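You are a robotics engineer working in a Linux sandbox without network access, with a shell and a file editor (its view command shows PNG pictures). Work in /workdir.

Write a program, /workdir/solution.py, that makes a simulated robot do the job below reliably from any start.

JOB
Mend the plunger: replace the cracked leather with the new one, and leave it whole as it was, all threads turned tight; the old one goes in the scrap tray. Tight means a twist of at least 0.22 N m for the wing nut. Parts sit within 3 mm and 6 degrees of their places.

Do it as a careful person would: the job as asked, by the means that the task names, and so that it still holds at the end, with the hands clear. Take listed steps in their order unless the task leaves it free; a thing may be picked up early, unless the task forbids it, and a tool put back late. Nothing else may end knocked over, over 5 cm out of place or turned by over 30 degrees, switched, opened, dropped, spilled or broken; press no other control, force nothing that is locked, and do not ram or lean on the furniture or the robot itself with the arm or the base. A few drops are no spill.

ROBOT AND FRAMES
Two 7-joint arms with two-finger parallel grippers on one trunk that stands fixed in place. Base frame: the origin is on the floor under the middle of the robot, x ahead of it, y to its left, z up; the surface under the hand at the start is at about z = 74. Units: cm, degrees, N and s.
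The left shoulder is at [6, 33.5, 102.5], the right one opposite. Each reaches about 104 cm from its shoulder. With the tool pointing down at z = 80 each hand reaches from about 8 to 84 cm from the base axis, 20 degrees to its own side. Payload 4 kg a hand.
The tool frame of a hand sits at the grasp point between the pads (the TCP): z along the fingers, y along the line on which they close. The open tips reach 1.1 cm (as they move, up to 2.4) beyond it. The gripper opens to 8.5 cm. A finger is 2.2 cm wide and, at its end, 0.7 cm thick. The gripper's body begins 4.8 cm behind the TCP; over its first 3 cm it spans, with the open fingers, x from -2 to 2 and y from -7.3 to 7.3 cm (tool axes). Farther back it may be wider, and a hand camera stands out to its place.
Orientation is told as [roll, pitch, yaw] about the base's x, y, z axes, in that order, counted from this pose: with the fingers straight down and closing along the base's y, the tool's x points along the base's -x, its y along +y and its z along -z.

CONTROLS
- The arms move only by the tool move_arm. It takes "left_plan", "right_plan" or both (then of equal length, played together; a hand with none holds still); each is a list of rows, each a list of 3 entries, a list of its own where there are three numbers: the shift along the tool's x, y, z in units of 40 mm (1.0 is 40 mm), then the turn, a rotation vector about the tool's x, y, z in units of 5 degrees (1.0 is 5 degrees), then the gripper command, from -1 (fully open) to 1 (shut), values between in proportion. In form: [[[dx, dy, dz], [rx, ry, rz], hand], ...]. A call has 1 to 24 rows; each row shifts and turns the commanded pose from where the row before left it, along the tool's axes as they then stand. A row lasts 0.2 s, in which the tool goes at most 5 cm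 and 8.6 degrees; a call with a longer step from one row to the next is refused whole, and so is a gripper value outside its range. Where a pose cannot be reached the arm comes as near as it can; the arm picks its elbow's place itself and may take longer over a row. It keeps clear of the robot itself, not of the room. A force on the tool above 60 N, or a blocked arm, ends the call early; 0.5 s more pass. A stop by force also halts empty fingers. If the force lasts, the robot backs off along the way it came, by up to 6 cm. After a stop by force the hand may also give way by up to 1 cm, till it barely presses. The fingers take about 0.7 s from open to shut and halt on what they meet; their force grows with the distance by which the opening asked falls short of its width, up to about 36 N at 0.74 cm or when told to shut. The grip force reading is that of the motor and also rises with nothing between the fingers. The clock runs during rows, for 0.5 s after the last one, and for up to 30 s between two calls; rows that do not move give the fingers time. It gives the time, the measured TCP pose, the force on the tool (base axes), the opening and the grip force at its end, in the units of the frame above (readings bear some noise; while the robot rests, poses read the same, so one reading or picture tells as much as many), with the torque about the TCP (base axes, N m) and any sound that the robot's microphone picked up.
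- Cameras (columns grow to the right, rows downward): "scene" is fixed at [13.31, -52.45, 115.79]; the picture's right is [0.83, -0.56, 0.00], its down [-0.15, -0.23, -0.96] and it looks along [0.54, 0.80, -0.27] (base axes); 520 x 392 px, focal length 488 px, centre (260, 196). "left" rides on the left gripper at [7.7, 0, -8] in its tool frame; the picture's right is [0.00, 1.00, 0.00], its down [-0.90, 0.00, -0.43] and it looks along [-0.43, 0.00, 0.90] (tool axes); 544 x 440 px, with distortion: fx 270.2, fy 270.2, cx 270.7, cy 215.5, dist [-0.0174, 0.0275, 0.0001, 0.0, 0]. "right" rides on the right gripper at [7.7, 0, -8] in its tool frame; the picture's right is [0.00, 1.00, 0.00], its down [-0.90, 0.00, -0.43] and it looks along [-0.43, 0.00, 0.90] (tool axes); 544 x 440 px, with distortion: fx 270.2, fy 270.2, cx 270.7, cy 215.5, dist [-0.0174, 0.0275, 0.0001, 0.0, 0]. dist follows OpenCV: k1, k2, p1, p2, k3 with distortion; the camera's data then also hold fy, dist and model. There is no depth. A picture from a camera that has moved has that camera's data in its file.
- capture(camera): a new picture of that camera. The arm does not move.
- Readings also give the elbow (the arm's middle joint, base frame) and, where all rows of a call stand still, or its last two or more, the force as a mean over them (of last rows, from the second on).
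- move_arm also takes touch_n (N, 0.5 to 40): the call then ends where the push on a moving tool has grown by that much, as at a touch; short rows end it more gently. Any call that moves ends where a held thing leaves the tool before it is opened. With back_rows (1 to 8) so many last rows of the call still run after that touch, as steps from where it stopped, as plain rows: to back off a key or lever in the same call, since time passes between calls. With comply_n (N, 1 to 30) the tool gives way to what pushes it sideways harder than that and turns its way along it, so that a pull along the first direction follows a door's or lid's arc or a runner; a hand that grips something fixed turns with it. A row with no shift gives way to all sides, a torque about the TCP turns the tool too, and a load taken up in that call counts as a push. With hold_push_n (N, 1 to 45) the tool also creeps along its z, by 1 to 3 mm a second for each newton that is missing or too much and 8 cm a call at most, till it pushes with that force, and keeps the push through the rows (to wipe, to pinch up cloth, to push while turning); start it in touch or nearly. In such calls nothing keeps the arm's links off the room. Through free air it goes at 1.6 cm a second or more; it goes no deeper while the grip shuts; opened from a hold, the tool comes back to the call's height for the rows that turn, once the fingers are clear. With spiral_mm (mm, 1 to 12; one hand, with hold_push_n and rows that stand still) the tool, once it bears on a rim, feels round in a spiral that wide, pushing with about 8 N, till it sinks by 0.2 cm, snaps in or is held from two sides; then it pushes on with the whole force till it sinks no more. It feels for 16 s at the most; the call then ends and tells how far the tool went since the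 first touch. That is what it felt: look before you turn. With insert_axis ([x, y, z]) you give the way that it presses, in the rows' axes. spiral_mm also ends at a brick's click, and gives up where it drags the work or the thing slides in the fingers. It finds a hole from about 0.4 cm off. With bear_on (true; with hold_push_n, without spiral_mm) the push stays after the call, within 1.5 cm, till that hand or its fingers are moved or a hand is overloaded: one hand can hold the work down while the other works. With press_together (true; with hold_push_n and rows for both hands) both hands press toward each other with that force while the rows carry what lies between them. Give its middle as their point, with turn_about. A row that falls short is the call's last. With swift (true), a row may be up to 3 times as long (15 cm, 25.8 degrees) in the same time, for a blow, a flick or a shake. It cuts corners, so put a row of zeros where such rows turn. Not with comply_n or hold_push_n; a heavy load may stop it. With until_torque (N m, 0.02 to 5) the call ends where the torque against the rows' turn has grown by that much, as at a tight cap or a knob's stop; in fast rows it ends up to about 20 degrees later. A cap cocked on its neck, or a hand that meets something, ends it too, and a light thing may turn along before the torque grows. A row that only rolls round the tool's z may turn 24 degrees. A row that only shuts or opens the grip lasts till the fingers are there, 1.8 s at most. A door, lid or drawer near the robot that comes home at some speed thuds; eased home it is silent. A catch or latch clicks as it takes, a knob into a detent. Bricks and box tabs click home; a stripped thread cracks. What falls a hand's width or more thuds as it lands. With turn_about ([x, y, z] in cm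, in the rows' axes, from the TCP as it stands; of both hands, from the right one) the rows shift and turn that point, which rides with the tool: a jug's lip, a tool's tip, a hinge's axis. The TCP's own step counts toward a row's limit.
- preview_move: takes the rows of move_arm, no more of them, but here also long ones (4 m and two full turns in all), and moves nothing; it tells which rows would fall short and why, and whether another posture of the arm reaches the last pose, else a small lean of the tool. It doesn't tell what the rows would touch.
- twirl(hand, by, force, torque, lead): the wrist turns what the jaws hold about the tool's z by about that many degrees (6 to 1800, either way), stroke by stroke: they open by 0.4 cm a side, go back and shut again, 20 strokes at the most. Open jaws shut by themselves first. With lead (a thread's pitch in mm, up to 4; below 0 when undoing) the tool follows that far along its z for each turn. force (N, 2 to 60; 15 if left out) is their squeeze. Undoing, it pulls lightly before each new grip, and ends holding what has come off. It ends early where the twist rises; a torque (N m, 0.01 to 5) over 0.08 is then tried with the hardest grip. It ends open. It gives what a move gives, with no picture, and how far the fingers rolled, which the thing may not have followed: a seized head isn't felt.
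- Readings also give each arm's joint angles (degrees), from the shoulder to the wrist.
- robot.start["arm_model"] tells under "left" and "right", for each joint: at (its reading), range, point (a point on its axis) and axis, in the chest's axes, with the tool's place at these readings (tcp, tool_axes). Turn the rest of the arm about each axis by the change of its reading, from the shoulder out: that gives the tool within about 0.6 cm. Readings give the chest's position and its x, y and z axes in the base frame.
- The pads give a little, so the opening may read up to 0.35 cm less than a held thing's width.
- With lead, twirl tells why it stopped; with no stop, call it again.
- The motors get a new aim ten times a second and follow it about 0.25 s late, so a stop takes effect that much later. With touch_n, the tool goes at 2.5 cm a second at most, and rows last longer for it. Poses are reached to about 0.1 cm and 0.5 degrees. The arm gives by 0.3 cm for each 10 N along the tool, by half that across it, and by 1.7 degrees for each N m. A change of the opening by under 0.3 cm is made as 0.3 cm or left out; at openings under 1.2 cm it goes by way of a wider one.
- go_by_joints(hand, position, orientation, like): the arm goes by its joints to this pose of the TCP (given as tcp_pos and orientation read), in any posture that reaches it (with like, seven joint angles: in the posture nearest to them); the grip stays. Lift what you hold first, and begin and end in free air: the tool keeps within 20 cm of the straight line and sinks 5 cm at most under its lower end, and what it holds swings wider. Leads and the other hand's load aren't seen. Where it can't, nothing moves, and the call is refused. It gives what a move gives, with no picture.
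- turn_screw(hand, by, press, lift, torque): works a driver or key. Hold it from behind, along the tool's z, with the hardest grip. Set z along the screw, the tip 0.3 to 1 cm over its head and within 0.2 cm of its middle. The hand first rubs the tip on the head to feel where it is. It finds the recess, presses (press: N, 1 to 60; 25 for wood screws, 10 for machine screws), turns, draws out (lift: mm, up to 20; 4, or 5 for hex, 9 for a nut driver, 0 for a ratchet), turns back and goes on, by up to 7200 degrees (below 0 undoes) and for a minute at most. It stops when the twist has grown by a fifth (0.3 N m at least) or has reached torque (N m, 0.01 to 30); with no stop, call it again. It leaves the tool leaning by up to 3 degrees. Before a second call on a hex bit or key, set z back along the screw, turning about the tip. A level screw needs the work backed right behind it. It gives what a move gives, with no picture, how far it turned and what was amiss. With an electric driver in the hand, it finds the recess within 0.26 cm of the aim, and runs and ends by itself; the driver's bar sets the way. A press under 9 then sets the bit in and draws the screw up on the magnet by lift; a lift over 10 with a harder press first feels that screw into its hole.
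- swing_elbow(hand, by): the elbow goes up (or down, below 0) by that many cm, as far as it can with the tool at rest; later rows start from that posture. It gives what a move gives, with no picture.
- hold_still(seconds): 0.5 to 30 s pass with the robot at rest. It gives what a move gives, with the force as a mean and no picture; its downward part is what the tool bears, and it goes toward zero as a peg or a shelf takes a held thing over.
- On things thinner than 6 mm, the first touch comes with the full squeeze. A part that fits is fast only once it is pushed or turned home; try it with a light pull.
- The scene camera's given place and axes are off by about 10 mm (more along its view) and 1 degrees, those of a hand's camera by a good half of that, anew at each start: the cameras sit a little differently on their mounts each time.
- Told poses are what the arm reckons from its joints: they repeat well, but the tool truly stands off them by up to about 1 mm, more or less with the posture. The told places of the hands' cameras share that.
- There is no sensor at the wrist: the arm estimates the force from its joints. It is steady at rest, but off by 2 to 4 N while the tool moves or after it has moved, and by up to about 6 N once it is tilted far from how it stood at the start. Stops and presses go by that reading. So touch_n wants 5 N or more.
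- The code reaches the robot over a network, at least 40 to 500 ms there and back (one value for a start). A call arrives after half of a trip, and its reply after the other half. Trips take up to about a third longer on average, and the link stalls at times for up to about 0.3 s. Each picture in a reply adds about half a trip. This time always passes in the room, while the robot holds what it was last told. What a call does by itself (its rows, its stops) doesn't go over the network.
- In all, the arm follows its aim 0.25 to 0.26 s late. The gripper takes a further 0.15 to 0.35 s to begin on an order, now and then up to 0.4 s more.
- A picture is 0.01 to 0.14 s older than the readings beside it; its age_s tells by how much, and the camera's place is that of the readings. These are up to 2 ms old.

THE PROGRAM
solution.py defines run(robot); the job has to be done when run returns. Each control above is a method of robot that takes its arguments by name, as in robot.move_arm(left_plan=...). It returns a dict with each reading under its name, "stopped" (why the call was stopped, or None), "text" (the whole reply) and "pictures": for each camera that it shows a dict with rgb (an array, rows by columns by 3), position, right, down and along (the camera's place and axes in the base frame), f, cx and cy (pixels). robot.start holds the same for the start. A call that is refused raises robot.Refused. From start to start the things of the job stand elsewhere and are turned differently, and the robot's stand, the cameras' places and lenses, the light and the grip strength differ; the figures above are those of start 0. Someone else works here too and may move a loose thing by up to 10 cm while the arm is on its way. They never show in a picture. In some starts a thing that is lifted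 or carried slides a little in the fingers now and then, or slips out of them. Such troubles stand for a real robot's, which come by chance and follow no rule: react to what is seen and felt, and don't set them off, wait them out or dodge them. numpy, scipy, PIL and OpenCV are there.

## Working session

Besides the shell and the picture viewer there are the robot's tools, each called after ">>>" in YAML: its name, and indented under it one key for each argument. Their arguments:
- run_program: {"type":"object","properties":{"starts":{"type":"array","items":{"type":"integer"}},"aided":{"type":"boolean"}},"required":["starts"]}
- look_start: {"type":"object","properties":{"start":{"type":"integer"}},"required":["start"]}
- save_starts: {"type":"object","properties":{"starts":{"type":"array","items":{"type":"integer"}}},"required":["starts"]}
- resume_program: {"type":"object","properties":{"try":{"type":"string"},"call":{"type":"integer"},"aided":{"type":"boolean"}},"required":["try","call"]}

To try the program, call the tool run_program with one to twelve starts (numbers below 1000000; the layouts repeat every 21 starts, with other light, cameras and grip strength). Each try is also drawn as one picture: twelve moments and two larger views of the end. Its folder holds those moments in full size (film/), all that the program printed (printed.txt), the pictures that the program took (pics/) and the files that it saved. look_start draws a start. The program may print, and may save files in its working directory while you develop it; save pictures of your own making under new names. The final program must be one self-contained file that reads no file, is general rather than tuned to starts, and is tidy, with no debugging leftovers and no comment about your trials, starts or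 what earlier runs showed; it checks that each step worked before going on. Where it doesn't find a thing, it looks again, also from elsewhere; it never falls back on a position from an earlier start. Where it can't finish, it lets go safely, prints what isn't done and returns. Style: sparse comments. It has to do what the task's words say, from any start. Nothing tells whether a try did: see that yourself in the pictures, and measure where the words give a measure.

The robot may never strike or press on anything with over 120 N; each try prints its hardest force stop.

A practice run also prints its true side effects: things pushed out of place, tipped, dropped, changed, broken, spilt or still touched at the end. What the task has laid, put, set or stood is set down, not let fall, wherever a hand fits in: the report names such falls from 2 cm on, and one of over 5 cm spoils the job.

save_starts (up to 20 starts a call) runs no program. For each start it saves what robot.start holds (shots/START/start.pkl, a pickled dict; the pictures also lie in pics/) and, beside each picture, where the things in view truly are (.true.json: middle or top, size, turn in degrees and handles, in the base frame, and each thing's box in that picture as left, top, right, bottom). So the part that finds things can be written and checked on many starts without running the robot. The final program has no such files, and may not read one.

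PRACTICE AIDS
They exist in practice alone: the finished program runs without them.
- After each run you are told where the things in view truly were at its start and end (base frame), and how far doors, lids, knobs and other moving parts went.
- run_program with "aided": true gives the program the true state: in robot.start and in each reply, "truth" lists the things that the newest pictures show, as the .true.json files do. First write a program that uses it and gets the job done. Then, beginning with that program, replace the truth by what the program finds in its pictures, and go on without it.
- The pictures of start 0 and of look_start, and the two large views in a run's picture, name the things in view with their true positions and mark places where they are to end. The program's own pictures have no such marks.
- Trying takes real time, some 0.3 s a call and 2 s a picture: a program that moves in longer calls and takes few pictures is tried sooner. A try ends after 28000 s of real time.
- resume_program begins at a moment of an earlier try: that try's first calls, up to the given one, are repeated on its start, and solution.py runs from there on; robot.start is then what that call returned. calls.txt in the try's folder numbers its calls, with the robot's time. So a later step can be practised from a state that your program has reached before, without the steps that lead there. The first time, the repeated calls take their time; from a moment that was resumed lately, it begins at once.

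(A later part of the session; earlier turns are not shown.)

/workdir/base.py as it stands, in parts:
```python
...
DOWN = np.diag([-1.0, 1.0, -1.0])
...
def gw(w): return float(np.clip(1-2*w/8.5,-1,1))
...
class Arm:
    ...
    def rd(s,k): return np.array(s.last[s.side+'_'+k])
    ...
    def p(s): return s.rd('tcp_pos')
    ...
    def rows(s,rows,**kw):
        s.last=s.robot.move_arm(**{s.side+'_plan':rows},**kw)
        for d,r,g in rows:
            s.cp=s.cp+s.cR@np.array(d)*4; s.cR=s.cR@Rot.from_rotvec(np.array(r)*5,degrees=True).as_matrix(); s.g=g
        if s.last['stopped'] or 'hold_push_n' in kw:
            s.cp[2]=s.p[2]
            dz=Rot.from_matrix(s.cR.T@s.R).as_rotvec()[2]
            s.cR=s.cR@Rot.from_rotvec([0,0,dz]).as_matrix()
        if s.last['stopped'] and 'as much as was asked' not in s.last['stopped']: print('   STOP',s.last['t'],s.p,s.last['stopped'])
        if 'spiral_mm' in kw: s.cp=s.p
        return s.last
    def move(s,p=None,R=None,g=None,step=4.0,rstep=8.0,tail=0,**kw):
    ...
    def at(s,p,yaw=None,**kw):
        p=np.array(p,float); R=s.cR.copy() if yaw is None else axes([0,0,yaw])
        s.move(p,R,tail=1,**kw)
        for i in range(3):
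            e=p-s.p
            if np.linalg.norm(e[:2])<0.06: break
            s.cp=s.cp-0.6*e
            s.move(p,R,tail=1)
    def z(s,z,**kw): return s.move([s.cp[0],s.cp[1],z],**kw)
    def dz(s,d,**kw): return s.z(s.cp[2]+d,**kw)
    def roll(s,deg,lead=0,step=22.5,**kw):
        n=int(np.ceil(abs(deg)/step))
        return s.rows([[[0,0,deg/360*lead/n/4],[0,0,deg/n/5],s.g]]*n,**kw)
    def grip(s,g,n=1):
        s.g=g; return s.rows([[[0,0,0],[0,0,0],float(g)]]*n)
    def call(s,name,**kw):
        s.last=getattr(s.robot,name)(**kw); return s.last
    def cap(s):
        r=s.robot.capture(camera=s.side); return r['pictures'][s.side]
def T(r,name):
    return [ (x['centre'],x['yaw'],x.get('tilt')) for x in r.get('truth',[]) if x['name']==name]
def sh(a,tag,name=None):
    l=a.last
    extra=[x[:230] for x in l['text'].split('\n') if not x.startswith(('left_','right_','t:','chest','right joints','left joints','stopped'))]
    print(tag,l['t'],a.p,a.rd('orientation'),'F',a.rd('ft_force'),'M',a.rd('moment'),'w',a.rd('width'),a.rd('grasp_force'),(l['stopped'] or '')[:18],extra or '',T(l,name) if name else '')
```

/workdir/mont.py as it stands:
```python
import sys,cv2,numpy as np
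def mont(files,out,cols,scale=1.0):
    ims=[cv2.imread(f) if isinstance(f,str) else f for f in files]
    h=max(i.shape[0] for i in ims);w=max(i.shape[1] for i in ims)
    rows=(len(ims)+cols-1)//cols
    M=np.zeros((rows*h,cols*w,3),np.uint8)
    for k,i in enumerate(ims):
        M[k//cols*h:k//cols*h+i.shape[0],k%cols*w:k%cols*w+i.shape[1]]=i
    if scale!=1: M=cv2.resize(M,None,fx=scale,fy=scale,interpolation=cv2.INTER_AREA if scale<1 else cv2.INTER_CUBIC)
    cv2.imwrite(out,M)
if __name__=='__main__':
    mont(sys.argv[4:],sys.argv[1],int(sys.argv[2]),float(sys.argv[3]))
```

>>> resume_program:
  try: "006_start0"
  call: 143
  aided: true

```text
start 0: the program ran to its end; ended at 375 s after 76 calls; force stops 0; side effects: pl nut is still touched; picture: runs/008_start0/film.png
truly, at the start (base frame, cm): new leather middle [58.0, 5.0, 81.3], turned -90.0 degrees; plunger spacer middle [58.0, 5.0, 82.8], turned -90.0 degrees; new leather middle [57.3, -6.0, 74.8], turned -173.0 degrees; plunger follower middle [58.0, 5.0, 85.0], turned -90.0 degrees; nylon guide disc middle [58.0, 5.0, 86.6], turned -90.0 degrees; wing nut middle [58.0, 5.0, 88.2], turned -90.0 degrees; cracked leather middle [58.0, 5.0, 84.3], turned -90.0 degrees; scrap top [59.0, 32.0, 74.4], turned -90.0 degrees; scrap tray middle [59.0, 32.0, 75.2], turned -90.0 degrees
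truly, at the end (base frame, cm): new leather middle [58.0, 5.0, 81.3], turned -90.0 degrees; plunger spacer middle [58.0, 5.0, 82.8], turned -90.0 degrees; new leather middle [58.0, 5.0, 84.3], turned -173.0 degrees; plunger follower middle [58.0, 5.0, 85.0], turned -96.0 degrees; nylon guide disc middle [57.9, 5.0, 86.6], turned -90.0 degrees; wing nut middle [58.0, 5.0, 89.6], turned 90.0 degrees; cracked leather middle [45.0, 14.0, 74.8], turned -89.0 degrees; scrap top [59.0, 32.0, 74.4], turned -90.0 degrees; plunger leaflet middle [84.4, 5.8, 87.3], turned -91.0 degrees; scrap tray middle [59.0, 32.0, 75.2], turned -90.0 degrees
17] w 5.67 35.5   [([58.0, 5.1, 84.6], -89.0, 0)]
lift 279.7 [58.    5.05 90.88] [-0.1 -0.1  0.2] F [0.9 0.  0.3] M [-0.17  0.24 -0.08] w 5.67 35.8   [([58.0, 5.1, 89.5], -89.0, 0)]
touch 286.0 [45.03 14.04 76.12] [-0.1 -0.1  0.2] F [ 0.1 -1.   2.5] M [ 0.09  0.05 -0.14] w 5.67 35.9 stopped in row 10   [([45.0, 14.0, 74.8], -89.0, 0)]
open 287.4 [45.04 14.05 76.12] [-0.1 -0.1  0.2] F [ 0.1 -1.   2.4] M [ 0.08  0.04 -0.14] w 7.21 0.0   [([45.0, 14.0, 74.8], -89.0, 0)]
grip 297.2 [57.35 -6.01 76.45] [-0.2 -0.3 -0.3] F [ 0.4 -0.2  4.2] M [-0.03  0.08 -0.07] w 5.05 34.1   [([58.0, 5.0, 81.3], -90.0, 180), ([57.4, -6.0, 74.8], -173.0, 0)]
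over 301.8 [58.05  5.   90.95] [-0.2 -0.4 -0.3] F [-1.1 -1.4  1.7] M [-0.02 -0.02 -0.2 ] w 5.05 33.9   [([58.0, 5.0, 81.3], -90.0, 180), ([58.1, 5.0, 89.3], -173.0, 0)]
down 309.4 [57.95  5.01 86.  ] [-0.2 -0.4 -0.2] F [-0.4 -0.8  3. ] M [-0.2  -0.12 -0.13] w 5.05 34.2 stopped in row 3 (  [([58.0, 5.0, 81.3], -90.0, 180), ([58.0, 5.0, 84.3], -173.0, 0)]
open 311.4 [57.96  5.01 86.  ] [-0.2 -0.3 -0.2] F [-0.1 -0.6  2.9] M [-0.18 -0.08 -0.12] w 6.99 0.0   [([58.0, 5.0, 81.3], -90.0, 180), ([58.0, 5.0, 84.3], -173.0, 0)]
grip 319.1 [45.    3.97 77.74] [-0.1  0.   0.1] F [ 1.6 -0.7  1. ] M [-0.27  0.28 -0.27] w 2.4 35.6   [([44.9, 4.0, 75.2], -90.0, 0)]
over 324.6 [58.    5.02 92.4 ] [-0.1 -0.1  0.1] F [ 0.9 -0.8  0.1] M [ 0.01  0.2  -0.06] w 2.35 35.9   [([58.0, 5.0, 89.7], -96.0, 0)]
down 331.5 [57.99  5.02 87.7 ] [-0.1  0.   0.1] F [ 0.5 -0.2  7.3] M [-0.14  0.13 -0.06] w 2.35 35.4   [([58.0, 5.0, 85.0], -96.0, 0)]
open 334.1 [57.99  5.02 87.69] [-0.1  0.   0.1] F [1.  0.6 2.3] M [-0.12  0.03 -0.06] w 3.32 0.0   [([58.0, 5.0, 85.0], -96.0, 0)]
grip 341.5 [45.03 -6.06 76.14] [-0.1  0.   0.1] F [-0.1 -0.1  1.7] M [-0.05 -0.2  -0.19] w 5.21 35.1   [([45.0, -6.1, 74.5], -90.0, 0)]
over 349.7 [57.98  5.04 90.79] [-0.1  0.   0.1] F [ 0.7 -1.6  2.1] M [ 0.18  0.04 -0.2 ] w 5.21 35.8   [([57.9, 5.0, 89.1], -90.0, 0)]
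down 353.6 [57.99  5.01 88.37] [0.  0.  0.1] F [ 0.2 -2.3  5.5] M [ 0.21 -0.02 -0.18] w 5.21 35.7   [([57.9, 5.0, 86.6], -90.0, 0)]
open 355.4 [57.97  4.99 88.11] [0.  0.  0.1] F [ 0.5 -1.9  2.4] M [ 0.17 -0.07 -0.22] w 6.48 0.1   [([57.9, 5.0, 86.6], -90.0, 0)]
grip 366.5 [ 45.08 -16.05  76.97] [0.  0.  0.1] F [-0.2 -1.   1.8] M [ 0.03 -0.2  -0.22] w 4.0 35.6   [([45.1, -16.0, 75.2], 90.0, 0)]
over 374.3 [57.97  5.02 91.51] [0.  0.  0.1] F [ 1.  -1.1  2. ] M [ 0.01  0.2  -0.18] w 4.0 35.6   [([58.0, 5.0, 89.7], 90.0, 0)]
```

```bash
cd /workdir; head -6 runs/008_start0/printed.txt; grep STOP runs/008_start0/printed.txt; tail -1 runs/008_start0/calls.txt; cat base.py - > solution.py <<'E'
def run(robot):
    a=Arm(robot,'right',1.0); N='wing nut'
    a.z(90.0,touch_n=5,step=0.1); sh(a,'touch',N)
    a.rows([[[0,0,0],[0,0,0],1]]*4,hold_push_n=5); sh(a,'push',N)
    a.roll(90,hold_push_n=5); sh(a,'turn',N)
    a.roll(90,hold_push_n=5); sh(a,'turn',N)
    a.roll(90,hold_push_n=5); sh(a,'turn',N)
    a.dz(0.3); sh(a,'pull',N)
    a.dz(-0.3); sh(a,'back',N)
    for k in range(11):
        a.grip(gw(5.2)); a.roll(-180); a.grip(1)
        a.roll(180,0.125,until_torque=0.25); sh(a,'turn',N)
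        if a.last['stopped']: print(a.last['stopped']); break
E
```

```text
begin 255.6 [58.12  4.93 92.81] [0.  0.1 0.3] F [ 0.2 -0.4 -0.1] M [-0.11  0.09 -0.18] w 2.4 36.1   [([58.0, 4.9, 90.2], -90.0, 0)]
touch 262.6 [45.07  3.98 77.79] [ 0.  -0.3 -0.2] F [ 0.9 -0.5  2.2] M [-0.03  0.14 -0.07] w 2.4 35.7 stopped in row 10   [([44.9, 4.0, 75.2], -90.0, 0)]
open 263.9 [45.07  3.98 77.79] [ 0.  -0.3 -0.2] F [ 0.9 -0.6  2.1] M [-0.05  0.13 -0.06] w 3.43 0.1   [([44.9, 4.0, 75.1], -90.0, 0)]
grip 274.1 [58.    5.04 85.73] [-0.1 -0.1  0.2] F [ 0.1 -0.5  1.1] M [ 0.01  0.06 -0.1 ] w 5.67 36.2   [([58.0, 5.0, 84.4], -89.0, 0)]
lift 275.5 [58.04  5.05 85.97] [-0.1 -0.1  0.2] F [ 0.1 -1.1  1.2] M [ 0.03  0.11 -0.17] w 5.67 35.5   [([58.0, 5.1, 84.6], -89.0, 0)]
lift 279.7 [58.    5.05 90.88] [-0.1 -0.1  0.2] F [0.9 0.  0.3] M [-0.17  0.24 -0.08] w 5.67 35.8   [([58.0, 5.1, 89.5], -89.0, 0)]
219 374.6 s capture
```

>>> resume_program:
  try: "008_start0"
  call: 219
  aided: true

```text
start 0: the program ran to its end; ended at 501 s after 51 calls; force stops 0; side effects: pl nut is still touched; picture: runs/009_start0/film.png
truly, at the start (base frame, cm): new leather middle [58.0, 5.0, 81.3], turned -90.0 degrees; plunger spacer middle [58.0, 5.0, 82.8], turned -90.0 degrees; new leather middle [57.3, -6.0, 74.8], turned -173.0 degrees; plunger follower middle [58.0, 5.0, 85.0], turned -90.0 degrees; nylon guide disc middle [58.0, 5.0, 86.6], turned -90.0 degrees; wing nut middle [58.0, 5.0, 88.2], turned -90.0 degrees; cracked leather middle [58.0, 5.0, 84.3], turned -90.0 degrees; scrap top [59.0, 32.0, 74.4], turned -90.0 degrees; scrap tray middle [59.0, 32.0, 75.2], turned -90.0 degrees
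truly, at the end (base frame, cm): new leather middle [58.0, 5.0, 81.3], turned -90.0 degrees; plunger spacer middle [58.0, 5.0, 82.8], turned -90.0 degrees; new leather middle [58.0, 5.0, 84.3], turned -173.0 degrees; plunger follower middle [58.0, 5.1, 85.0], turned -90.0 degrees; nylon guide disc middle [58.0, 5.0, 86.6], turned -90.0 degrees; wing nut middle [58.0, 5.0, 88.2], turned 70.0 degrees; cracked leather middle [45.0, 14.0, 74.8], turned -89.0 degrees; scrap top [59.0, 32.0, 74.4], turned -90.0 degrees; plunger leaflet middle [84.4, 5.8, 87.3], turned -91.0 degrees; scrap tray middle [59.0, 32.0, 75.2], turned -90.0 degrees
1  0.1] F [ 0.2 -1.5  5.4] M [-0.14  0.03 -0.11] w 4.0 35.7   [([58.0, 5.0, 89.0], 90.0, 0)]
turn 381.2 [58.05  5.08 90.83] [  0.1   0.2 -89.8] F [2.5 1.5 6. ] M [-0.09  0.1  -0.12] w 4.0 36.1   [([58.0, 5.0, 88.9], 0.0, 0)]
turn 384.3 [58.11  5.02 90.8 ] [   0.     0.4 -180. ] F [3.4 0.7 4.4] M [ 0.18 -0.11 -0.08] w 4.0 35.7   [([58.0, 5.0, 88.9], -90.0, 0)]
turn 387.5 [58.06  4.95 90.78] [-0.2  0.1 90. ] F [ 2.  -1.7  4.7] M [ 0.14  0.05 -0.16] w 4.0 35.6   [([58.0, 5.0, 88.9], -180.0, 0)]
pull 388.4 [58.06  4.95 90.78] [-0.2  0.1 90. ] F [ 3.  -1.   0.6] M [ 0.19 -0.02 -0.18] w 4.0 36.0   [([58.0, 5.0, 88.9], 180.0, 0)]
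back 389.4 [58.06  4.95 90.78] [-0.2  0.1 90. ] F [ 2.  -1.7  4.5] M [ 0.13  0.04 -0.18] w 4.0 36.2   [([58.0, 5.0, 88.9], 180.0, 0)]
turn 400.4 [58.05  5.05 90.66] [-0.1 -0.2 89.9] F [ 2.3 -0.1  3.4] M [-0.03 -0.01 -0.09] w 4.0 35.4   [([58.0, 5.0, 88.8], 0.0, 0)]
turn 411.8 [58.02  5.06 90.61] [-0.2 -0.2 90.2] F [ 4.1 -0.1  2.7] M [ 0.01  0.17 -0.13] w 4.0 36.1   [([58.0, 5.0, 88.8], -180.0, 0)]
turn 421.0 [58.03  4.99 90.51] [-0.2 -0.1 90.2] F [ 3.4 -2.1  2.9] M [ 0.04  0.21 -0.21] w 4.0 35.8   [([58.0, 5.0, 88.7], 0.0, 0)]
turn 432.0 [58.02  5.06 90.4 ] [-0.2  0.  90.2] F [3.  1.1 4.4] M [-0.04 -0.1  -0.28] w 4.0 35.0   [([58.0, 5.0, 88.6], -180.0, 0)]
turn 442.4 [58.04  5.05 90.35] [-0.1 -0.1 90.2] F [3.  1.  3.6] M [-0.38 -0.03  0.  ] w 3.97 35.7   [([58.0, 5.0, 88.6], 0.0, 0)]
turn 452.2 [58.03  5.01 90.25] [-0.1 -0.2 90.2] F [2.8 1.  4.1] M [-0.01  0.04 -0.17] w 3.97 35.6   [([58.0, 5.0, 88.5], -180.0, 0)]
turn 461.9 [58.04  5.04 90.18] [-0.1 -0.3 90.1] F [ 3.  -0.2  2.6] M [-0.03  0.33 -0.28] w 4.0 35.3   [([58.0, 5.0, 88.5], 0.0, 0)]
turn 473.6 [58.04  5.   90.05] [-0.1 -0.2 90.2] F [3.4 1.1 3.3] M [-0.12  0.03 -0.14] w 3.97 36.0   [([58.0, 5.0, 88.4], -180.0, 0)]
turn 483.0 [58.05  5.04 90.03] [ 0.   0.  90.1] F [3.2 0.9 2.8] M [-0.15  0.04  0.06] w 3.97 35.6   [([58.0, 5.0, 88.3], 0.0, 0)]
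turn 492.3 [58.03  5.05 89.95] [ 0.  -0.2 90. ] F [ 2.3 -0.8  2.9] M [ 0.11  0.11 -0.21] w 3.97 35.7   [([58.0, 5.0, 88.3], -180.0, 0)]
   STOP 501.2 [57.98  5.04 89.86] stopped in row 6 (right hand): the torque grew by the amount asked; the commanded pose is now the measured one
turn 501.2 [57.98  5.04 89.86] [  0.    0.  158.8] F [-1.3 -2.3  4.8] M [ 0.37 -0.14 -0.47] w 4.0 35.7 stopped in row 6 (  [([58.0, 5.0, 88.2], 70.0, 0)]
stopped in row 6 (right hand): the torque grew by the amount asked; the commanded pose is now the measured one
```

```bash
cd /workdir; head -2 runs/009_start0/printed.txt; tail -1 runs/009_start0/calls.txt; cat base.py - > solution.py <<'E'
def run(robot):
    a=Arm(robot,'right',1.0); N='wing nut'
    def s(tag):
        a.call('hold_still',seconds=1.0); l=a.last
        print(tag,a.rd('orientation')[2],a.rd('moment')[2],a.rd('width'),T(l,N)[0][1],[x for x in l['text'].split('\n') if 'heard' in x] or '')
    s('0');s('0')
    a.grip(gw(5.2)); s('open'); a.roll(-3); s('free back'); a.roll(3); s('free fwd'); a.grip(1); s('grip')
    for k in range(30):
        a.roll(2 if k<10 else 5); h=[x for x in a.last['text'].split('\n') if 'heard' in x]
        s(str(h or ''))
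E
```

```text
touch 376.5 [57.98  5.03 90.86] [0.  0.  0.1] F [ 0.8 -1.   2.6] M [-0.12  0.01 -0.11] w 4.0 35.8 stopped in row 9 (  [([58.0, 5.0, 89.0], 90.0, 0)]
push 378.1 [57.97  5.03 90.86] [ 0.  -0.1  0.1] F [ 0.2 -1.5  5.4] M [-0.14  0.03 -0.11] w 4.0 35.7   [([58.0, 5.0, 89.0], 90.0, 0)]
270 501.2 s move_arm
```

>>> resume_program:
  try: "009_start0"
  call: 270
  aided: true

```text
start 0: the program ran to its end; ended at 604 s after 70 calls; force stops 0; side effects: pl nut is still touched; picture: runs/010_start0/film.png
truly, at the start (base frame, cm): new leather middle [58.0, 5.0, 81.3], turned -90.0 degrees; plunger spacer middle [58.0, 5.0, 82.8], turned -90.0 degrees; new leather middle [57.3, -6.0, 74.8], turned -173.0 degrees; plunger follower middle [58.0, 5.0, 85.0], turned -90.0 degrees; nylon guide disc middle [58.0, 5.0, 86.6], turned -90.0 degrees; wing nut middle [58.0, 5.0, 88.2], turned -90.0 degrees; cracked leather middle [58.0, 5.0, 84.3], turned -90.0 degrees; scrap top [59.0, 32.0, 74.4], turned -90.0 degrees; scrap tray middle [59.0, 32.0, 75.2], turned -90.0 degrees
truly, at the end (base frame, cm): new leather middle [58.0, 5.0, 81.3], turned -90.0 degrees; plunger spacer middle [58.0, 5.0, 82.8], turned -90.0 degrees; new leather middle [58.0, 5.0, 84.3], turned -173.0 degrees; plunger follower middle [58.0, 5.1, 85.0], turned -91.0 degrees; nylon guide disc middle [58.0, 5.1, 86.6], turned -96.0 degrees; wing nut middle [58.0, 5.0, 88.2], turned 37.0 degrees; cracked leather middle [45.0, 14.0, 74.8], turned -89.0 degrees; scrap top [59.0, 32.0, 74.4], turned -90.0 degrees; plunger leaflet middle [84.4, 5.8, 87.3], turned -91.0 degrees; scrap tray middle [59.0, 32.0, 75.2], turned -90.0 degrees
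0 159.1 -0.27 4.0 70.0 
0 159.2 -0.33 4.0 70.0 
open 159.2 -0.2 5.24 70.0 
free back 162.2 -0.17 5.24 70.0 
free fwd 159.0 -0.2 5.24 70.0 
grip 159.0 -0.3 4.0 70.0 
 157.4 -0.13 4.0 69.0 
 155.2 -0.24 4.0 67.0 
 153.4 -0.03 4.0 65.0 
 151.5 -0.03 4.0 63.0 
 149.4 -0.16 4.0 62.0 
 147.4 -0.15 4.0 60.0 
 145.4 -0.23 4.0 59.0 
 143.5 -0.18 4.0 58.0 
 141.4 -0.12 4.0 58.0 
 139.3 -0.17 4.0 58.0 
 134.2 -0.24 3.97 58.0 
 128.9 -0.42 3.89 58.0 
 123.8 -0.39 3.81 58.0 
 118.6 -0.49 3.65 58.0 
 113.4 -0.62 3.43 59.0 
   STOP 562.8 [58.19  5.5  89.98] stopped in row 1 (right hand): the held thing left the tool; the commanded pose is now the measured one
 108.4 -0.46 2.27 69.0 
 103.9 -0.3 1.73 81.0 
 99.3 -0.24 1.73 79.0 
 94.2 -0.22 1.67 75.0 
 89.2 -0.09 1.67 72.0 
 84.1 -0.08 1.67 70.0 
 79.3 -0.03 1.67 67.0 
 74.0 0.02 1.65 63.0 
 69.1 0.01 1.65 61.0 
 64.0 -0.07 1.65 56.0 
 58.9 -0.27 1.65 37.0 
 54.0 -0.18 1.65 37.0 
 49.1 -0.12 1.59 37.0 
 44.0 -0.12 1.59 37.0 
 38.9 -0.12 1.59 37.0
```

```bash
cd /workdir; cat base.py - > solution.py <<'E'
def run(robot):
    a=Arm(robot,'right',1.0); N='wing nut'
    def s(tag):
        h=[x for x in a.last['text'].split('\n') if 'heard' in x]
        m0=a.rd('moment')[2]
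        a.call('hold_still',seconds=1.0); l=a.last
        cy=Rot.from_matrix(a.cR@DOWN).as_euler('xyz',degrees=True)[2]
        print(tag,round(cy,1),round(a.rd('orientation')[2]-cy,1),m0,a.rd('moment')[2],a.rd('width'),T(l,N)[0][1],a.p,h or '')
    a.grip(gw(5.2)); a.roll(90); a.z(89.8); a.cap(); s('free'); a.grip(1); s('grip'); a.cap()
    for k in range(36):
        a.roll(5); s('')
        if k%12==11: a.cap()
E
```

```text
(no output)
```

>>> resume_program:
  try: "009_start0"
  call: 270
  aided: true

```text
start 0: the program ran to its end; ended at 615 s after 83 calls; force stops 0; side effects: pl nut is still touched; picture: runs/011_start0/film.png
truly, at the start (base frame, cm): new leather middle [58.0, 5.0, 81.3], turned -90.0 degrees; plunger spacer middle [58.0, 5.0, 82.8], turned -90.0 degrees; new leather middle [57.3, -6.0, 74.8], turned -173.0 degrees; plunger follower middle [58.0, 5.0, 85.0], turned -90.0 degrees; nylon guide disc middle [58.0, 5.0, 86.6], turned -90.0 degrees; wing nut middle [58.0, 5.0, 88.2], turned -90.0 degrees; cracked leather middle [58.0, 5.0, 84.3], turned -90.0 degrees; scrap top [59.0, 32.0, 74.4], turned -90.0 degrees; scrap tray middle [59.0, 32.0, 75.2], turned -90.0 degrees
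truly, at the end (base frame, cm): new leather middle [58.0, 5.0, 81.3], turned -90.0 degrees; plunger spacer middle [58.0, 5.0, 82.8], turned -90.0 degrees; new leather middle [58.0, 5.0, 84.3], turned -174.0 degrees; plunger follower middle [57.9, 5.1, 85.0], turned -91.0 degrees; nylon guide disc middle [57.9, 5.0, 86.6], turned -90.0 degrees; wing nut middle [58.0, 5.0, 88.2], turned 35.0 degrees; cracked leather middle [45.0, 14.0, 74.8], turned -89.0 degrees; scrap top [59.0, 32.0, 74.4], turned -90.0 degrees; plunger leaflet middle [84.4, 5.8, 87.3], turned -91.0 degrees; scrap tray middle [59.0, 32.0, 75.2], turned -90.0 degrees
free 68.8 0.3 -0.3 -0.3 5.24 70.0 [57.98  5.06 89.79] 
grip 68.8 0.3 -0.27 -0.27 1.81 70.0 [58.04  5.04 89.79] 
 63.8 0.4 -0.3 -0.32 1.76 70.0 [58.05  5.04 89.83] 
 58.8 0.4 -0.29 -0.35 1.73 70.0 [58.05  5.03 89.88] 
 53.8 0.3 -0.2 -0.27 1.73 67.0 [58.05  5.03 89.9 ] 
 48.8 0.3 -0.03 -0.1 1.76 64.0 [58.06  5.05 89.91] 
 43.8 0.5 0.06 -0.04 1.76 61.0 [58.05  5.04 89.92] 
 38.8 0.3 0.05 -0.03 1.76 58.0 [58.09  5.02 89.94] 
 33.8 0.3 -0.05 -0.08 1.73 58.0 [58.09  5.01 89.97] 
 28.8 0.4 -0.1 -0.16 1.73 53.0 [58.08  5.01 89.97] 
 23.8 0.3 -0.07 -0.12 1.73 51.0 [58.09  5.01 89.99] 
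 18.8 0.7 0.0 -0.13 1.73 48.0 [58.04  5.02 90.01] 
 13.8 0.4 0.18 0.08 1.73 44.0 [58.03  5.01 90.01] 
 8.8 1.3 -0.08 0.09 1.73 39.0 [58.    4.99 90.02] 
 3.8 6.3 -0.1 0.02 1.73 39.0 [58.    4.99 90.03] 
 -1.2 11.2 0.07 -0.06 1.73 39.0 [58.    4.98 90.03] 
 -6.2 16.2 0.07 -0.19 1.73 39.0 [57.99  4.98 90.04] 
 -11.2 20.8 0.15 0.13 1.67 38.0 [57.99  4.98 90.04] 
 -16.2 25.7 0.07 -0.09 1.67 38.0 [57.97  4.98 90.03] 
 -21.2 30.7 0.07 -0.12 1.67 38.0 [57.97  4.97 90.03] 
 -26.2 35.6 0.08 0.03 1.67 38.0 [57.95  4.97 90.04] 
 -31.2 40.5 -0.1 -0.13 1.67 38.0 [57.94  4.98 90.04] 
 -36.2 45.6 -0.02 0.05 1.67 38.0 [57.93  4.97 90.04] 
 -41.2 50.5 -0.03 -0.1 1.67 38.0 [57.92  4.97 90.04] 
 -46.2 55.3 0.01 -0.02 1.67 38.0 [57.93  4.97 90.03] 
 -51.2 60.3 -0.06 0.09 1.67 37.0 [57.92  4.97 90.04] 
 -56.2 65.2 -0.04 0.04 1.67 37.0 [57.91  4.97 90.03] 
 -61.2 70.0 -0.02 0.07 1.67 37.0 [57.9   4.97 90.04] 
 -66.2 75.0 0.07 -0.01 1.67 37.0 [57.89  4.97 90.04] 
 -71.2 80.0 0.07 0.07 1.67 36.0 [57.88  4.97 90.04] 
 -76.2 84.9 -0.03 0.06 1.67 36.0 [57.87  4.97 90.04] 
 -81.2 89.6 0.01 -0.04 1.67 36.0 [57.85  4.97 90.04] 
 -86.2 94.5 -0.01 -0.03 1.67 36.0 [57.85  4.98 90.04] 
 -91.2 99.5 -0.02 -0.04 1.67 35.0 [57.83  4.97 90.04] 
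 -96.2 104.5 -0.03 -0.04 1.67 35.0 [57.82  4.97 90.04] 
 -101.2 109.5 -0.04 -0.04 1.67 35.0 [57.82  4.98 90.04] 
 -106.2 114.4 -0.02 -0.03 1.67 35.0 [57.82  4.96 90.04] 
 -111.2 119.4 -0.05 -0.05 1.67 35.0 [57.81  4.96 90.04]
```

```bash
cd /workdir; cat base.py - > solution.py <<'E'
def run(robot):
    a=Arm(robot,'right',1.0); N='wing nut'; D=[]
    def s(tag):
        h=[x for x in a.last['text'].split('\n') if 'heard' in x]
        l=a.last
        cy=Rot.from_matrix(a.cR@DOWN).as_euler('xyz',degrees=True)[2]
        D.append([tag,round(cy,1),round(a.rd('orientation')[2]-cy,1),float(a.rd('moment')[2]),float(a.rd('width')),float(a.rd('grasp_force')),T(l,N)[0][1],float(a.p[2]),h or ''])
    def step(d): a.rows([[[0,0,0],[0,0,d/5],a.g]]+[[[0,0,0],[0,0,0],a.g]]*6)
    a.grip(gw(5.2)); a.roll(-90); a.z(92)
    for r in range(2):
        for k in range(30): step(5); s(r)
        a.roll(-150)
    a.grip(gw(2.3)); a.z(89.8)
    for k in range(30):
        step(5); s(2)
        if k%10==9: a.cap()
    json.dump(D,open('d.json','w'))
E
```

```text
(no output)
```

>>> resume_program:
  try: "009_start0"
  call: 270
  aided: true

```text
start 0: the program ran to its end; ended at 713 s after 100 calls; force stops 0; side effects: pl nut is still touched; picture: runs/012_start0/film.png
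truly, at the start (base frame, cm): new leather middle [58.0, 5.0, 81.3], turned -90.0 degrees; plunger spacer middle [58.0, 5.0, 82.8], turned -90.0 degrees; new leather middle [57.3, -6.0, 74.8], turned -173.0 degrees; plunger follower middle [58.0, 5.0, 85.0], turned -90.0 degrees; nylon guide disc middle [58.0, 5.0, 86.6], turned -90.0 degrees; wing nut middle [58.0, 5.0, 88.2], turned -90.0 degrees; cracked leather middle [58.0, 5.0, 84.3], turned -90.0 degrees; scrap top [59.0, 32.0, 74.4], turned -90.0 degrees; scrap tray middle [59.0, 32.0, 75.2], turned -90.0 degrees
truly, at the end (base frame, cm): new leather middle [58.0, 5.0, 81.3], turned -90.0 degrees; plunger spacer middle [58.0, 5.0, 82.8], turned -90.0 degrees; new leather middle [58.0, 5.0, 84.3], turned -174.0 degrees; plunger follower middle [58.0, 5.1, 85.0], turned -91.0 degrees; nylon guide disc middle [58.0, 5.0, 86.6], turned -90.0 degrees; wing nut middle [58.0, 5.0, 88.2], turned -27.0 degrees; cracked leather middle [45.0, 14.0, 74.8], turned -89.0 degrees; scrap top [59.0, 32.0, 74.4], turned -90.0 degrees; plunger leaflet middle [84.4, 5.8, 87.3], turned -91.0 degrees; scrap tray middle [59.0, 32.0, 75.2], turned -90.0 degrees
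   STOP 666.5 [58.    4.97 89.78] stopped in row 2 (right hand): the held thing left the tool; the commanded pose is now the measured one
   STOP 668.0 [58.    4.94 89.79] stopped in row 3 (right hand): the held thing left the tool; the commanded pose is now the measured one
```

```bash
cd /workdir; python3 -c "
import json
D=json.load(open('runs/012_start0/d.json'))
for k in range(30): print(D[k][1],D[k][3],D[k+30][3],'|',*D[k+60][2:])"; python3 mont.py v/a.png 3 1 runs/012_start0/pics/*right.png
```

```text
-116.2 -0.16 -0.1 | 0.5 -0.22 2.35 0.1 70.0 89.78 
-121.2 -0.15 -0.17 | 0.4 -0.25 2.35 0.1 70.0 89.84 
-126.2 -0.29 -0.15 | 0.5 -0.23 2.35 0.2 70.0 89.81 
-131.2 -0.35 -0.05 | 0.3 -0.22 2.35 0.0 70.0 89.81 
-136.2 -0.26 -0.08 | 0.2 -0.22 2.35 0.0 70.0 89.79 
-141.2 -0.37 -0.26 | 0.5 -0.25 2.35 0.0 70.0 89.81 
-146.2 -0.35 -0.31 | 0.5 -0.31 2.35 0.1 70.0 89.78 
-151.2 -0.27 -0.27 | 0.4 -0.28 2.4 1.4 70.0 89.81 
-156.2 -0.15 -0.33 | 1.0 0.35 2.13 21.4 62.0 89.81 
-161.2 -0.22 -0.22 | -0.0 -0.19 2.48 0.3 61.0 89.78 
-166.2 -0.16 -0.19 | -0.0 0.14 2.81 5.2 60.0 89.79 
-171.2 -0.16 -0.28 | 0.9 0.47 2.57 17.3 54.0 89.81 
-176.2 -0.16 -0.28 | 1.0 0.51 2.51 20.5 49.0 89.81 
178.8 -0.18 -0.21 | -358.7 0.53 2.48 19.3 44.0 89.81 
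173.8 -0.21 -0.29 | 1.3 0.55 2.48 18.3 39.0 89.81 
168.8 -0.15 -0.26 | 1.4 0.66 2.48 18.7 34.0 89.81 
163.8 -0.27 -0.24 | 1.5 0.62 2.48 18.7 29.0 89.81 
158.8 -0.28 -0.2 | 1.5 0.69 2.51 20.2 24.0 89.81 
153.8 -0.31 -0.25 | 1.7 0.82 2.57 21.1 20.0 89.82 
148.8 -0.23 -0.15 | 1.9 0.84 2.59 23.0 16.0 89.81 
143.8 -0.29 -0.17 | 1.9 0.73 2.65 22.5 11.0 89.81 
138.8 -0.25 -0.08 | 1.8 0.7 2.73 23.0 7.0 89.8 
133.8 -0.32 -0.22 | 2.0 0.83 2.75 22.3 3.0 89.8 
128.8 -0.22 -0.19 | 2.2 0.89 2.83 21.6 -1.0 89.79 
123.8 -0.3 -0.19 | 2.3 0.82 2.92 22.1 -5.0 89.78 
118.8 -0.27 -0.19 | 2.7 1.19 3.0 24.6 -8.0 89.77 
113.8 -0.15 -0.2 | 2.9 1.31 3.08 26.8 -13.0 89.72 
108.8 -0.2 -0.16 | 3.1 1.49 3.08 35.7 -17.0 89.71 
103.8 -0.27 -0.17 | 3.2 1.46 3.08 35.3 -22.0 89.72 
98.8 -0.22 -0.23 | 3.4 1.79 3.08 35.4 -27.0 89.72 
```

```bash
cd /workdir; cat base.py - > solution.py <<'E'
def run(robot):
    a=Arm(robot,'right',1.0); N='wing nut'
    def s(tag):
        h=[x for x in a.last['text'].split('\n') if 'heard' in x]
        l=a.last
        cy=Rot.from_matrix(a.cR@DOWN).as_euler('xyz',degrees=True)[2]
        print(round(cy,1),round((a.rd('orientation')[2]-cy+180)%360-180,1),float(a.rd('moment')[2]),float(a.rd('width')),float(a.rd('grasp_force')),T(l,N)[0][1],h or '')
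    def step(d): a.rows([[[0,0,0],[0,0,d/5],a.g]]+[[[0,0,0],[0,0,0],a.g]]*3)
    a.roll(-45); s('')
    a.grip(gw(5.2)); a.roll(-90); 
    a.grip(gw(2.3)); a.z(89.8); a.roll(30)
    for k in range(34):
        step(2); s(2)
        if k%10==9: a.cap()
E
```

```text
(no output)
```

>>> resume_program:
  try: "009_start0"
  call: 270
  aided: true

```text
start 0: the program ran to its end; ended at 565 s after 43 calls; force stops 0; side effects: none; picture: runs/013_start0/film.png
truly, at the start (base frame, cm): new leather middle [58.0, 5.0, 81.3], turned -90.0 degrees; plunger spacer middle [58.0, 5.0, 82.8], turned -90.0 degrees; new leather middle [57.3, -6.0, 74.8], turned -173.0 degrees; plunger follower middle [58.0, 5.0, 85.0], turned -90.0 degrees; nylon guide disc middle [58.0, 5.0, 86.6], turned -90.0 degrees; wing nut middle [58.0, 5.0, 88.2], turned -90.0 degrees; cracked leather middle [58.0, 5.0, 84.3], turned -90.0 degrees; scrap top [59.0, 32.0, 74.4], turned -90.0 degrees; scrap tray middle [59.0, 32.0, 75.2], turned -90.0 degrees
truly, at the end (base frame, cm): new leather middle [58.0, 5.0, 81.3], turned -90.0 degrees; plunger spacer middle [58.0, 5.1, 82.8], turned -90.0 degrees; new leather middle [58.0, 5.1, 84.3], turned -174.0 degrees; plunger follower middle [58.0, 5.1, 85.0], turned -91.0 degrees; nylon guide disc middle [58.1, 5.1, 86.6], turned -102.0 degrees; wing nut middle [58.0, 5.0, 88.2], turned 37.0 degrees; cracked leather middle [45.0, 14.0, 74.8], turned -89.0 degrees; scrap top [59.0, 32.0, 74.4], turned -90.0 degrees; plunger leaflet middle [84.4, 5.8, 87.3], turned -91.0 degrees; scrap tray middle [59.0, 32.0, 75.2], turned -90.0 degrees
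-156.2 0.4 -0.24 4.0 35.8 115.0 
-98.2 0.2 -0.08 2.35 0.1 115.0 
-100.2 0.4 -0.1 2.35 0.0 115.0 
-102.2 0.4 -0.07 2.35 0.0 115.0 
-104.2 0.6 -0.15 2.35 0.0 115.0 
-106.2 0.4 -0.16 2.4 0.8 115.0 
-108.2 0.3 -0.13 2.4 0.1 113.0 
-110.2 0.7 -0.13 2.4 0.9 111.0 
-112.2 0.5 -0.18 2.4 0.9 109.0 
-114.2 0.4 -0.16 2.4 1.0 107.0 
-116.2 0.5 -0.15 2.4 0.8 105.0 
-118.2 0.6 -0.16 2.4 0.9 104.0 
-120.2 0.5 -0.16 2.4 1.5 102.0 
-122.2 0.5 -0.16 2.43 1.7 100.0 
-124.2 0.6 -0.25 2.43 1.5 98.0 
-126.2 0.4 -0.28 2.35 0.1 37.0 
-128.2 0.5 -0.21 2.35 0.0 37.0 
-130.2 0.4 -0.22 2.35 0.1 37.0 
-132.2 0.5 -0.18 2.35 0.0 37.0 
-134.2 0.3 -0.31 2.35 0.0 37.0 
-136.2 0.3 -0.37 2.35 0.1 37.0 
-138.2 0.3 -0.4 2.35 0.1 37.0 
-140.2 0.4 -0.41 2.35 0.0 37.0 
-142.2 0.4 -0.35 2.35 0.0 37.0 
-144.2 0.4 -0.3 2.35 0.1 37.0 
-146.2 0.5 -0.34 2.35 0.1 37.0 
-148.2 0.2 -0.28 2.35 0.1 37.0 
-150.2 0.5 -0.28 2.35 0.0 37.0 
-152.2 0.2 -0.3 2.35 0.0 37.0 
-154.2 0.4 -0.31 2.35 0.2 37.0 
-156.2 0.5 -0.25 2.35 0.1 37.0 
-158.2 0.5 -0.24 2.35 0.0 37.0 
-160.2 0.3 -0.29 2.35 0.2 37.0 
-162.2 0.5 -0.24 2.35 0.0 37.0 
-164.2 0.3 -0.3 2.35 0.1 37.0
```

```bash
cd /workdir; sed -n 21,27p runs/003_start0/calls.txt; sed -i "s/a.roll(-45); s('')/pass/; s/range(34)/range(22)/" solution.py
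```

```text
21 42.5 s move_arm
22 45.7 s move_arm
23 47.5 s move_arm
24 47.8 s capture
25 49.9 s move_arm
26 50.1 s capture
27 51.2 s move_arm
```

>>> resume_program:
  try: "003_start0"
  call: 24
  aided: true

```text
start 0: the program ran to its end; ended at 91 s after 29 calls; force stops 0; side effects: pl nut is still touched; picture: runs/014_start0/film.png
truly, at the start (base frame, cm): new leather middle [58.0, 5.0, 81.3], turned -90.0 degrees; plunger spacer middle [58.0, 5.0, 82.8], turned -90.0 degrees; new leather middle [57.3, -6.0, 74.8], turned -173.0 degrees; plunger follower middle [58.0, 5.0, 85.0], turned -90.0 degrees; nylon guide disc middle [58.0, 5.0, 86.6], turned -90.0 degrees; wing nut middle [58.0, 5.0, 88.2], turned -90.0 degrees; cracked leather middle [58.0, 5.0, 84.3], turned -90.0 degrees; scrap top [59.0, 32.0, 74.4], turned -90.0 degrees; scrap tray middle [59.0, 32.0, 75.2], turned -90.0 degrees
truly, at the end (base frame, cm): new leather middle [58.0, 5.0, 81.3], turned -90.0 degrees; plunger spacer middle [58.0, 5.0, 82.8], turned -90.0 degrees; new leather middle [57.3, -6.0, 74.8], turned -173.0 degrees; plunger follower middle [58.0, 5.0, 85.0], turned -90.0 degrees; nylon guide disc middle [58.0, 5.0, 86.6], turned -90.0 degrees; wing nut middle [58.0, 5.0, 88.2], turned -119.0 degrees; cracked leather middle [58.0, 5.0, 84.3], turned -90.0 degrees; scrap top [59.0, 32.0, 74.4], turned -90.0 degrees; plunger leaflet middle [84.4, 5.8, 87.3], turned -91.0 degrees; scrap tray middle [59.0, 32.0, 75.2], turned -90.0 degrees
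-121.7 0.1 -0.16 2.27 0.1 -90.0 
-123.7 -0.1 -0.18 2.27 0.1 -90.0 
-125.7 -0.1 -0.15 2.27 0.0 -90.0 
-127.7 0.1 -0.13 2.27 0.0 -90.0 
-129.7 0.0 -0.11 2.32 0.9 -90.0 
-131.7 0.3 0.01 2.4 2.0 -90.0 
-133.7 0.4 0.01 2.4 3.1 -92.0 
-135.7 0.3 0.03 2.43 3.5 -94.0 
-137.7 0.1 -0.02 2.4 3.3 -96.0 
-139.7 0.3 0.08 2.43 3.8 -97.0 
-141.7 0.5 0.11 2.43 4.1 -99.0 
-143.7 0.6 0.18 2.43 3.6 -101.0 
-145.7 0.5 0.15 2.48 4.7 -103.0 
-147.7 0.5 0.14 2.48 5.0 -105.0 
-149.7 0.5 0.18 2.48 5.0 -106.0 
   STOP 80.8 [58.04  4.96 89.66] stopped in row 4 (right hand): the held thing left the tool; the commanded pose is now the measured one
-151.7 0.0 -0.25 2.43 0.1 -115.0 
-153.7 0.0 -0.23 2.43 0.0 -115.0 
-155.7 0.2 -0.29 2.43 0.2 -115.0 
-157.7 0.2 -0.28 2.57 0.1 -119.0 
-159.7 0.2 -0.19 2.35 1.7 -119.0 
-161.7 0.7 0.05 2.43 3.5 -119.0 
-163.7 1.0 0.3 2.51 17.5 -119.0
```

```bash
cd /workdir; cat base.py - > solution.py <<'E'
def run(robot):
    a=Arm(robot,'right',1.0); N='wing nut'
    def s(tag): print(tag,a.p,a.rd('orientation')[2],a.rd('ft_force'),a.rd('moment')[2],a.rd('width'),T(a.last,N)[0])
    for d in [0.35,0.25,0.18,0.12]:
        a.at([58+d,5,91.5],25)
        a.z(90.0,touch_n=5,step=0.1); s(f'touch {d}')
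        a.rows([[[0,0,0],[0,0,0],1]]*4,hold_push_n=5); s('push')
        if d>0.15: a.dz(0.5); s('up')
    a.roll(20,hold_push_n=5); s('turn')
    a.dz(0.4); s('pull'); a.dz(-0.4)
    a.roll(160,hold_push_n=5); s('turn')
    a.dz(0.4); s('pull')
    a.dz(-0.25); a.move([58,5,a.cp[2]])
    for k in range(13):
        a.grip(gw(5.2)); a.roll(-180); a.grip(1)
        a.roll(180,0.125,until_torque=0.25)
        if a.last['stopped']: s(f'turn {k}'); break
    for t in [0.2,0.3,0.3,0.4,0.5]:
        a.grip(gw(5.2)); s('open'); a.grip(1); s('grip')
        a.roll(12,step=1.5,until_torque=t); s(f'tight {t}')
E
```

```text
(no output)
```

>>> resume_program:
  try: "008_start0"
  call: 219
  aided: true

```text
start 0: the program ran to its end; ended at 550 s after 81 calls; force stops 0; side effects: pl nut is still touched; picture: runs/015_start0/film.png
truly, at the start (base frame, cm): new leather middle [58.0, 5.0, 81.3], turned -90.0 degrees; plunger spacer middle [58.0, 5.0, 82.8], turned -90.0 degrees; new leather middle [57.3, -6.0, 74.8], turned -173.0 degrees; plunger follower middle [58.0, 5.0, 85.0], turned -90.0 degrees; nylon guide disc middle [58.0, 5.0, 86.6], turned -90.0 degrees; wing nut middle [58.0, 5.0, 88.2], turned -90.0 degrees; cracked leather middle [58.0, 5.0, 84.3], turned -90.0 degrees; scrap top [59.0, 32.0, 74.4], turned -90.0 degrees; scrap tray middle [59.0, 32.0, 75.2], turned -90.0 degrees
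truly, at the end (base frame, cm): new leather middle [58.0, 5.0, 81.3], turned -90.0 degrees; plunger spacer middle [58.0, 5.0, 82.8], turned -90.0 degrees; new leather middle [58.0, 5.0, 84.3], turned -173.0 degrees; plunger follower middle [58.0, 5.1, 85.0], turned -90.0 degrees; nylon guide disc middle [58.0, 5.0, 86.6], turned -90.0 degrees; wing nut middle [58.0, 5.0, 88.3], turned 166.0 degrees; cracked leather middle [45.0, 14.0, 74.8], turned -89.0 degrees; scrap top [59.0, 32.0, 74.4], turned -90.0 degrees; plunger leaflet middle [84.4, 5.8, 87.3], turned -91.0 degrees; scrap tray middle [59.0, 32.0, 75.2], turned -90.0 degrees
0 ([58.0, 5.0, 89.0], 114.0, 0)
up [58.14  5.03 91.06] 25.1 [-1.6  0.   1.7] -0.18 4.0 ([58.0, 5.0, 89.1], 114.0, 0)
touch 0.18 [58.15  5.03 91.01] 25.0 [ 0.4 -0.5  3.1] -0.17 4.0 ([58.0, 5.0, 89.0], 114.0, 1)
push [58.15  5.03 91.  ] 25.0 [-0.3 -1.5  5.9] -0.17 4.0 ([58.0, 5.0, 89.0], 114.0, 1)
up [58.17  5.01 91.27] 25.1 [ 0.1 -0.9  2.1] -0.15 4.0 ([58.0, 5.0, 89.3], 114.0, 1)
touch 0.12 [58.09  4.99 90.98] 25.0 [ 0.7 -0.6  3.7] -0.15 4.0 ([58.0, 5.0, 89.0], 114.0, 1)
push [58.09  4.99 90.98] 25.0 [ 0.7 -0.8  5.4] -0.14 4.0 ([58.0, 5.0, 89.0], 114.0, 1)
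turn [58.11  5.01 90.95] 4.9 [0.5 0.  2.6] -0.07 4.0 ([58.0, 5.0, 89.0], 94.0, 0)
pull [58.11  5.02 90.95] 4.9 [ 1.1  0.6 -5.5] -0.09 4.0 ([58.0, 5.0, 89.0], 94.0, 0)
turn [57.97  4.98 90.93] -155.4 [-3.  -2.7  3.6] -0.06 4.0 ([58.0, 5.0, 88.9], -66.0, 0)
pull [57.98  4.98 90.93] -155.4 [-1.8 -1.5 -1.7] -0.1 4.0 ([58.0, 5.0, 88.9], -66.0, 0)
   STOP 521.6 [57.99  5.06 90.19] stopped in row 4 (right hand): the torque grew by the amount asked; the commanded pose is now the measured one
turn 10 [57.99  5.06 90.19] -39.8 [ 0.5 -0.5  2. ] -0.14 4.0 ([58.0, 5.0, 88.3], -133.0, 0)
open [57.99  5.06 90.19] -39.8 [ 0.1 -1.5  1.3] -0.12 5.24 ([58.0, 5.0, 88.3], -133.0, 0)
grip [57.99  5.06 90.21] -39.7 [ 0.1 -1.5  1.3] -0.11 4.0 ([58.0, 5.0, 88.3], -133.0, 0)
tight 0.2 [58.    5.07 90.21] -51.8 [-0.4 -1.9  1.6] -0.16 4.0 ([58.0, 5.0, 88.3], -145.0, 0)
open [58.    5.07 90.21] -51.8 [-0.7 -1.6  1.6] -0.19 5.24 ([58.0, 5.0, 88.3], -145.0, 0)
grip [58.    5.08 90.23] -51.8 [-0.8 -1.7  1.8] -0.16 4.0 ([58.0, 5.0, 88.3], -145.0, 0)
tight 0.3 [58.02  5.09 90.22] -63.7 [-0.6 -1.7  2.5] -0.26 4.0 ([58.0, 5.0, 88.3], -157.0, 0)
open [58.01  5.09 90.23] -63.7 [-0.8 -1.7  2.5] -0.28 5.24 ([58.0, 5.0, 88.3], -157.0, 0)
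grip [58.01  5.09 90.24] -63.7 [-1.  -2.   4.8] -0.28 4.0 ([58.0, 5.0, 88.3], -157.0, 0)
tight 0.3 [58.03  5.09 90.24] -75.7 [2.6 1.2 1.9] -0.16 4.0 ([58.0, 5.0, 88.3], -169.0, 0)
open [57.98  5.04 90.2 ] -75.7 [ 1.  -1.5  1.7] -0.2 5.24 ([58.0, 5.0, 88.3], -169.0, 0)
grip [58.04  5.06 90.23] -75.7 [ 1.  -1.4  4.5] -0.22 4.0 ([58.0, 5.0, 88.3], -169.0, 0)
tight 0.4 [58.05  5.06 90.23] -87.8 [ 0.6 -1.   4.8] -0.22 4.0 ([58.0, 5.0, 88.3], 179.0, 0)
open [57.99  5.03 90.12] -87.8 [ 0.3 -0.9  2.5] -0.25 5.24 ([58.0, 5.0, 88.3], 179.0, 0)
grip [58.03  5.04 90.17] -87.8 [ 2.8 -1.4  2.5] -0.23 4.0 ([58.0, 5.0, 88.3], 178.0, 0)
tight 0.5 [58.03  5.04 90.16] -99.8 [ 3.1 -1.6  2. ] -0.34 4.0 ([58.0, 5.0, 88.3], 166.0, 0)
```

```bash
cd /workdir; head -14 runs/015_start0/printed.txt
```

```text
touch 0.35 [58.33  4.96 91.05] 25.0 [ 0.  -0.4  3.5] -0.23 4.0 ([58.4, 5.0, 89.2], 115.0, 0)
push [58.33  4.97 91.05] 25.0 [ 0.2 -0.4  5.5] -0.23 4.0 ([58.4, 5.0, 89.2], 115.0, 0)
up [58.34  4.97 91.45] 25.0 [ 0.5 -0.4  2.1] -0.18 4.0 ([58.3, 5.0, 89.6], 115.0, 0)
touch 0.25 [58.12  5.03 90.99] 25.1 [-1.7  0.4  2.4] -0.18 4.0 ([58.0, 5.0, 89.0], 114.0, 0)
push [58.12  5.03 90.99] 25.1 [-2.4  0.5  5.9] -0.17 4.0 ([58.0, 5.0, 89.0], 114.0, 0)
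up [58.14  5.03 91.06] 25.1 [-1.6  0.   1.7] -0.18 4.0 ([58.0, 5.0, 89.1], 114.0, 0)
touch 0.18 [58.15  5.03 91.01] 25.0 [ 0.4 -0.5  3.1] -0.17 4.0 ([58.0, 5.0, 89.0], 114.0, 1)
push [58.15  5.03 91.  ] 25.0 [-0.3 -1.5  5.9] -0.17 4.0 ([58.0, 5.0, 89.0], 114.0, 1)
up [58.17  5.01 91.27] 25.1 [ 0.1 -0.9  2.1] -0.15 4.0 ([58.0, 5.0, 89.3], 114.0, 1)
touch 0.12 [58.09  4.99 90.98] 25.0 [ 0.7 -0.6  3.7] -0.15 4.0 ([58.0, 5.0, 89.0], 114.0, 1)
push [58.09  4.99 90.98] 25.0 [ 0.7 -0.8  5.4] -0.14 4.0 ([58.0, 5.0, 89.0], 114.0, 1)
turn [58.11  5.01 90.95] 4.9 [0.5 0.  2.6] -0.07 4.0 ([58.0, 5.0, 89.0], 94.0, 0)
pull [58.11  5.02 90.95] 4.9 [ 1.1  0.6 -5.5] -0.09 4.0 ([58.0, 5.0, 89.0], 94.0, 0)
turn [57.97  4.98 90.93] -155.4 [-3.  -2.7  3.6] -0.06 4.0 ([58.0, 5.0, 88.9], -66.0, 0)
```

```bash
cd /workdir; tail -1 runs/015_start0/calls.txt; cat base.py - > solution.py <<'E'
def run(robot):
    a=Arm(robot,'right',1.0); N='wing nut'
    def s(tag): print(tag,a.p,a.rd('orientation')[2],a.rd('moment')[2],a.rd('width'),T(a.last,N)[0][1],T(a.last,'nylon guide disc')[0])
    a.roll(24)
    for t in [0.3,0.3,0.3,0.3,0.35,0.4,0.5,0.6]:
        a.grip(gw(5.2)); a.grip(1); s('grip')
        a.roll(12,step=2,until_torque=t); s(f'tight {t}')
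E
sed -i "s/s.p,s.last\['stopped'\])/s.p,s.last['stopped'][:70])/" solution.py base.py
```

```text
300 550.2 s move_arm
```

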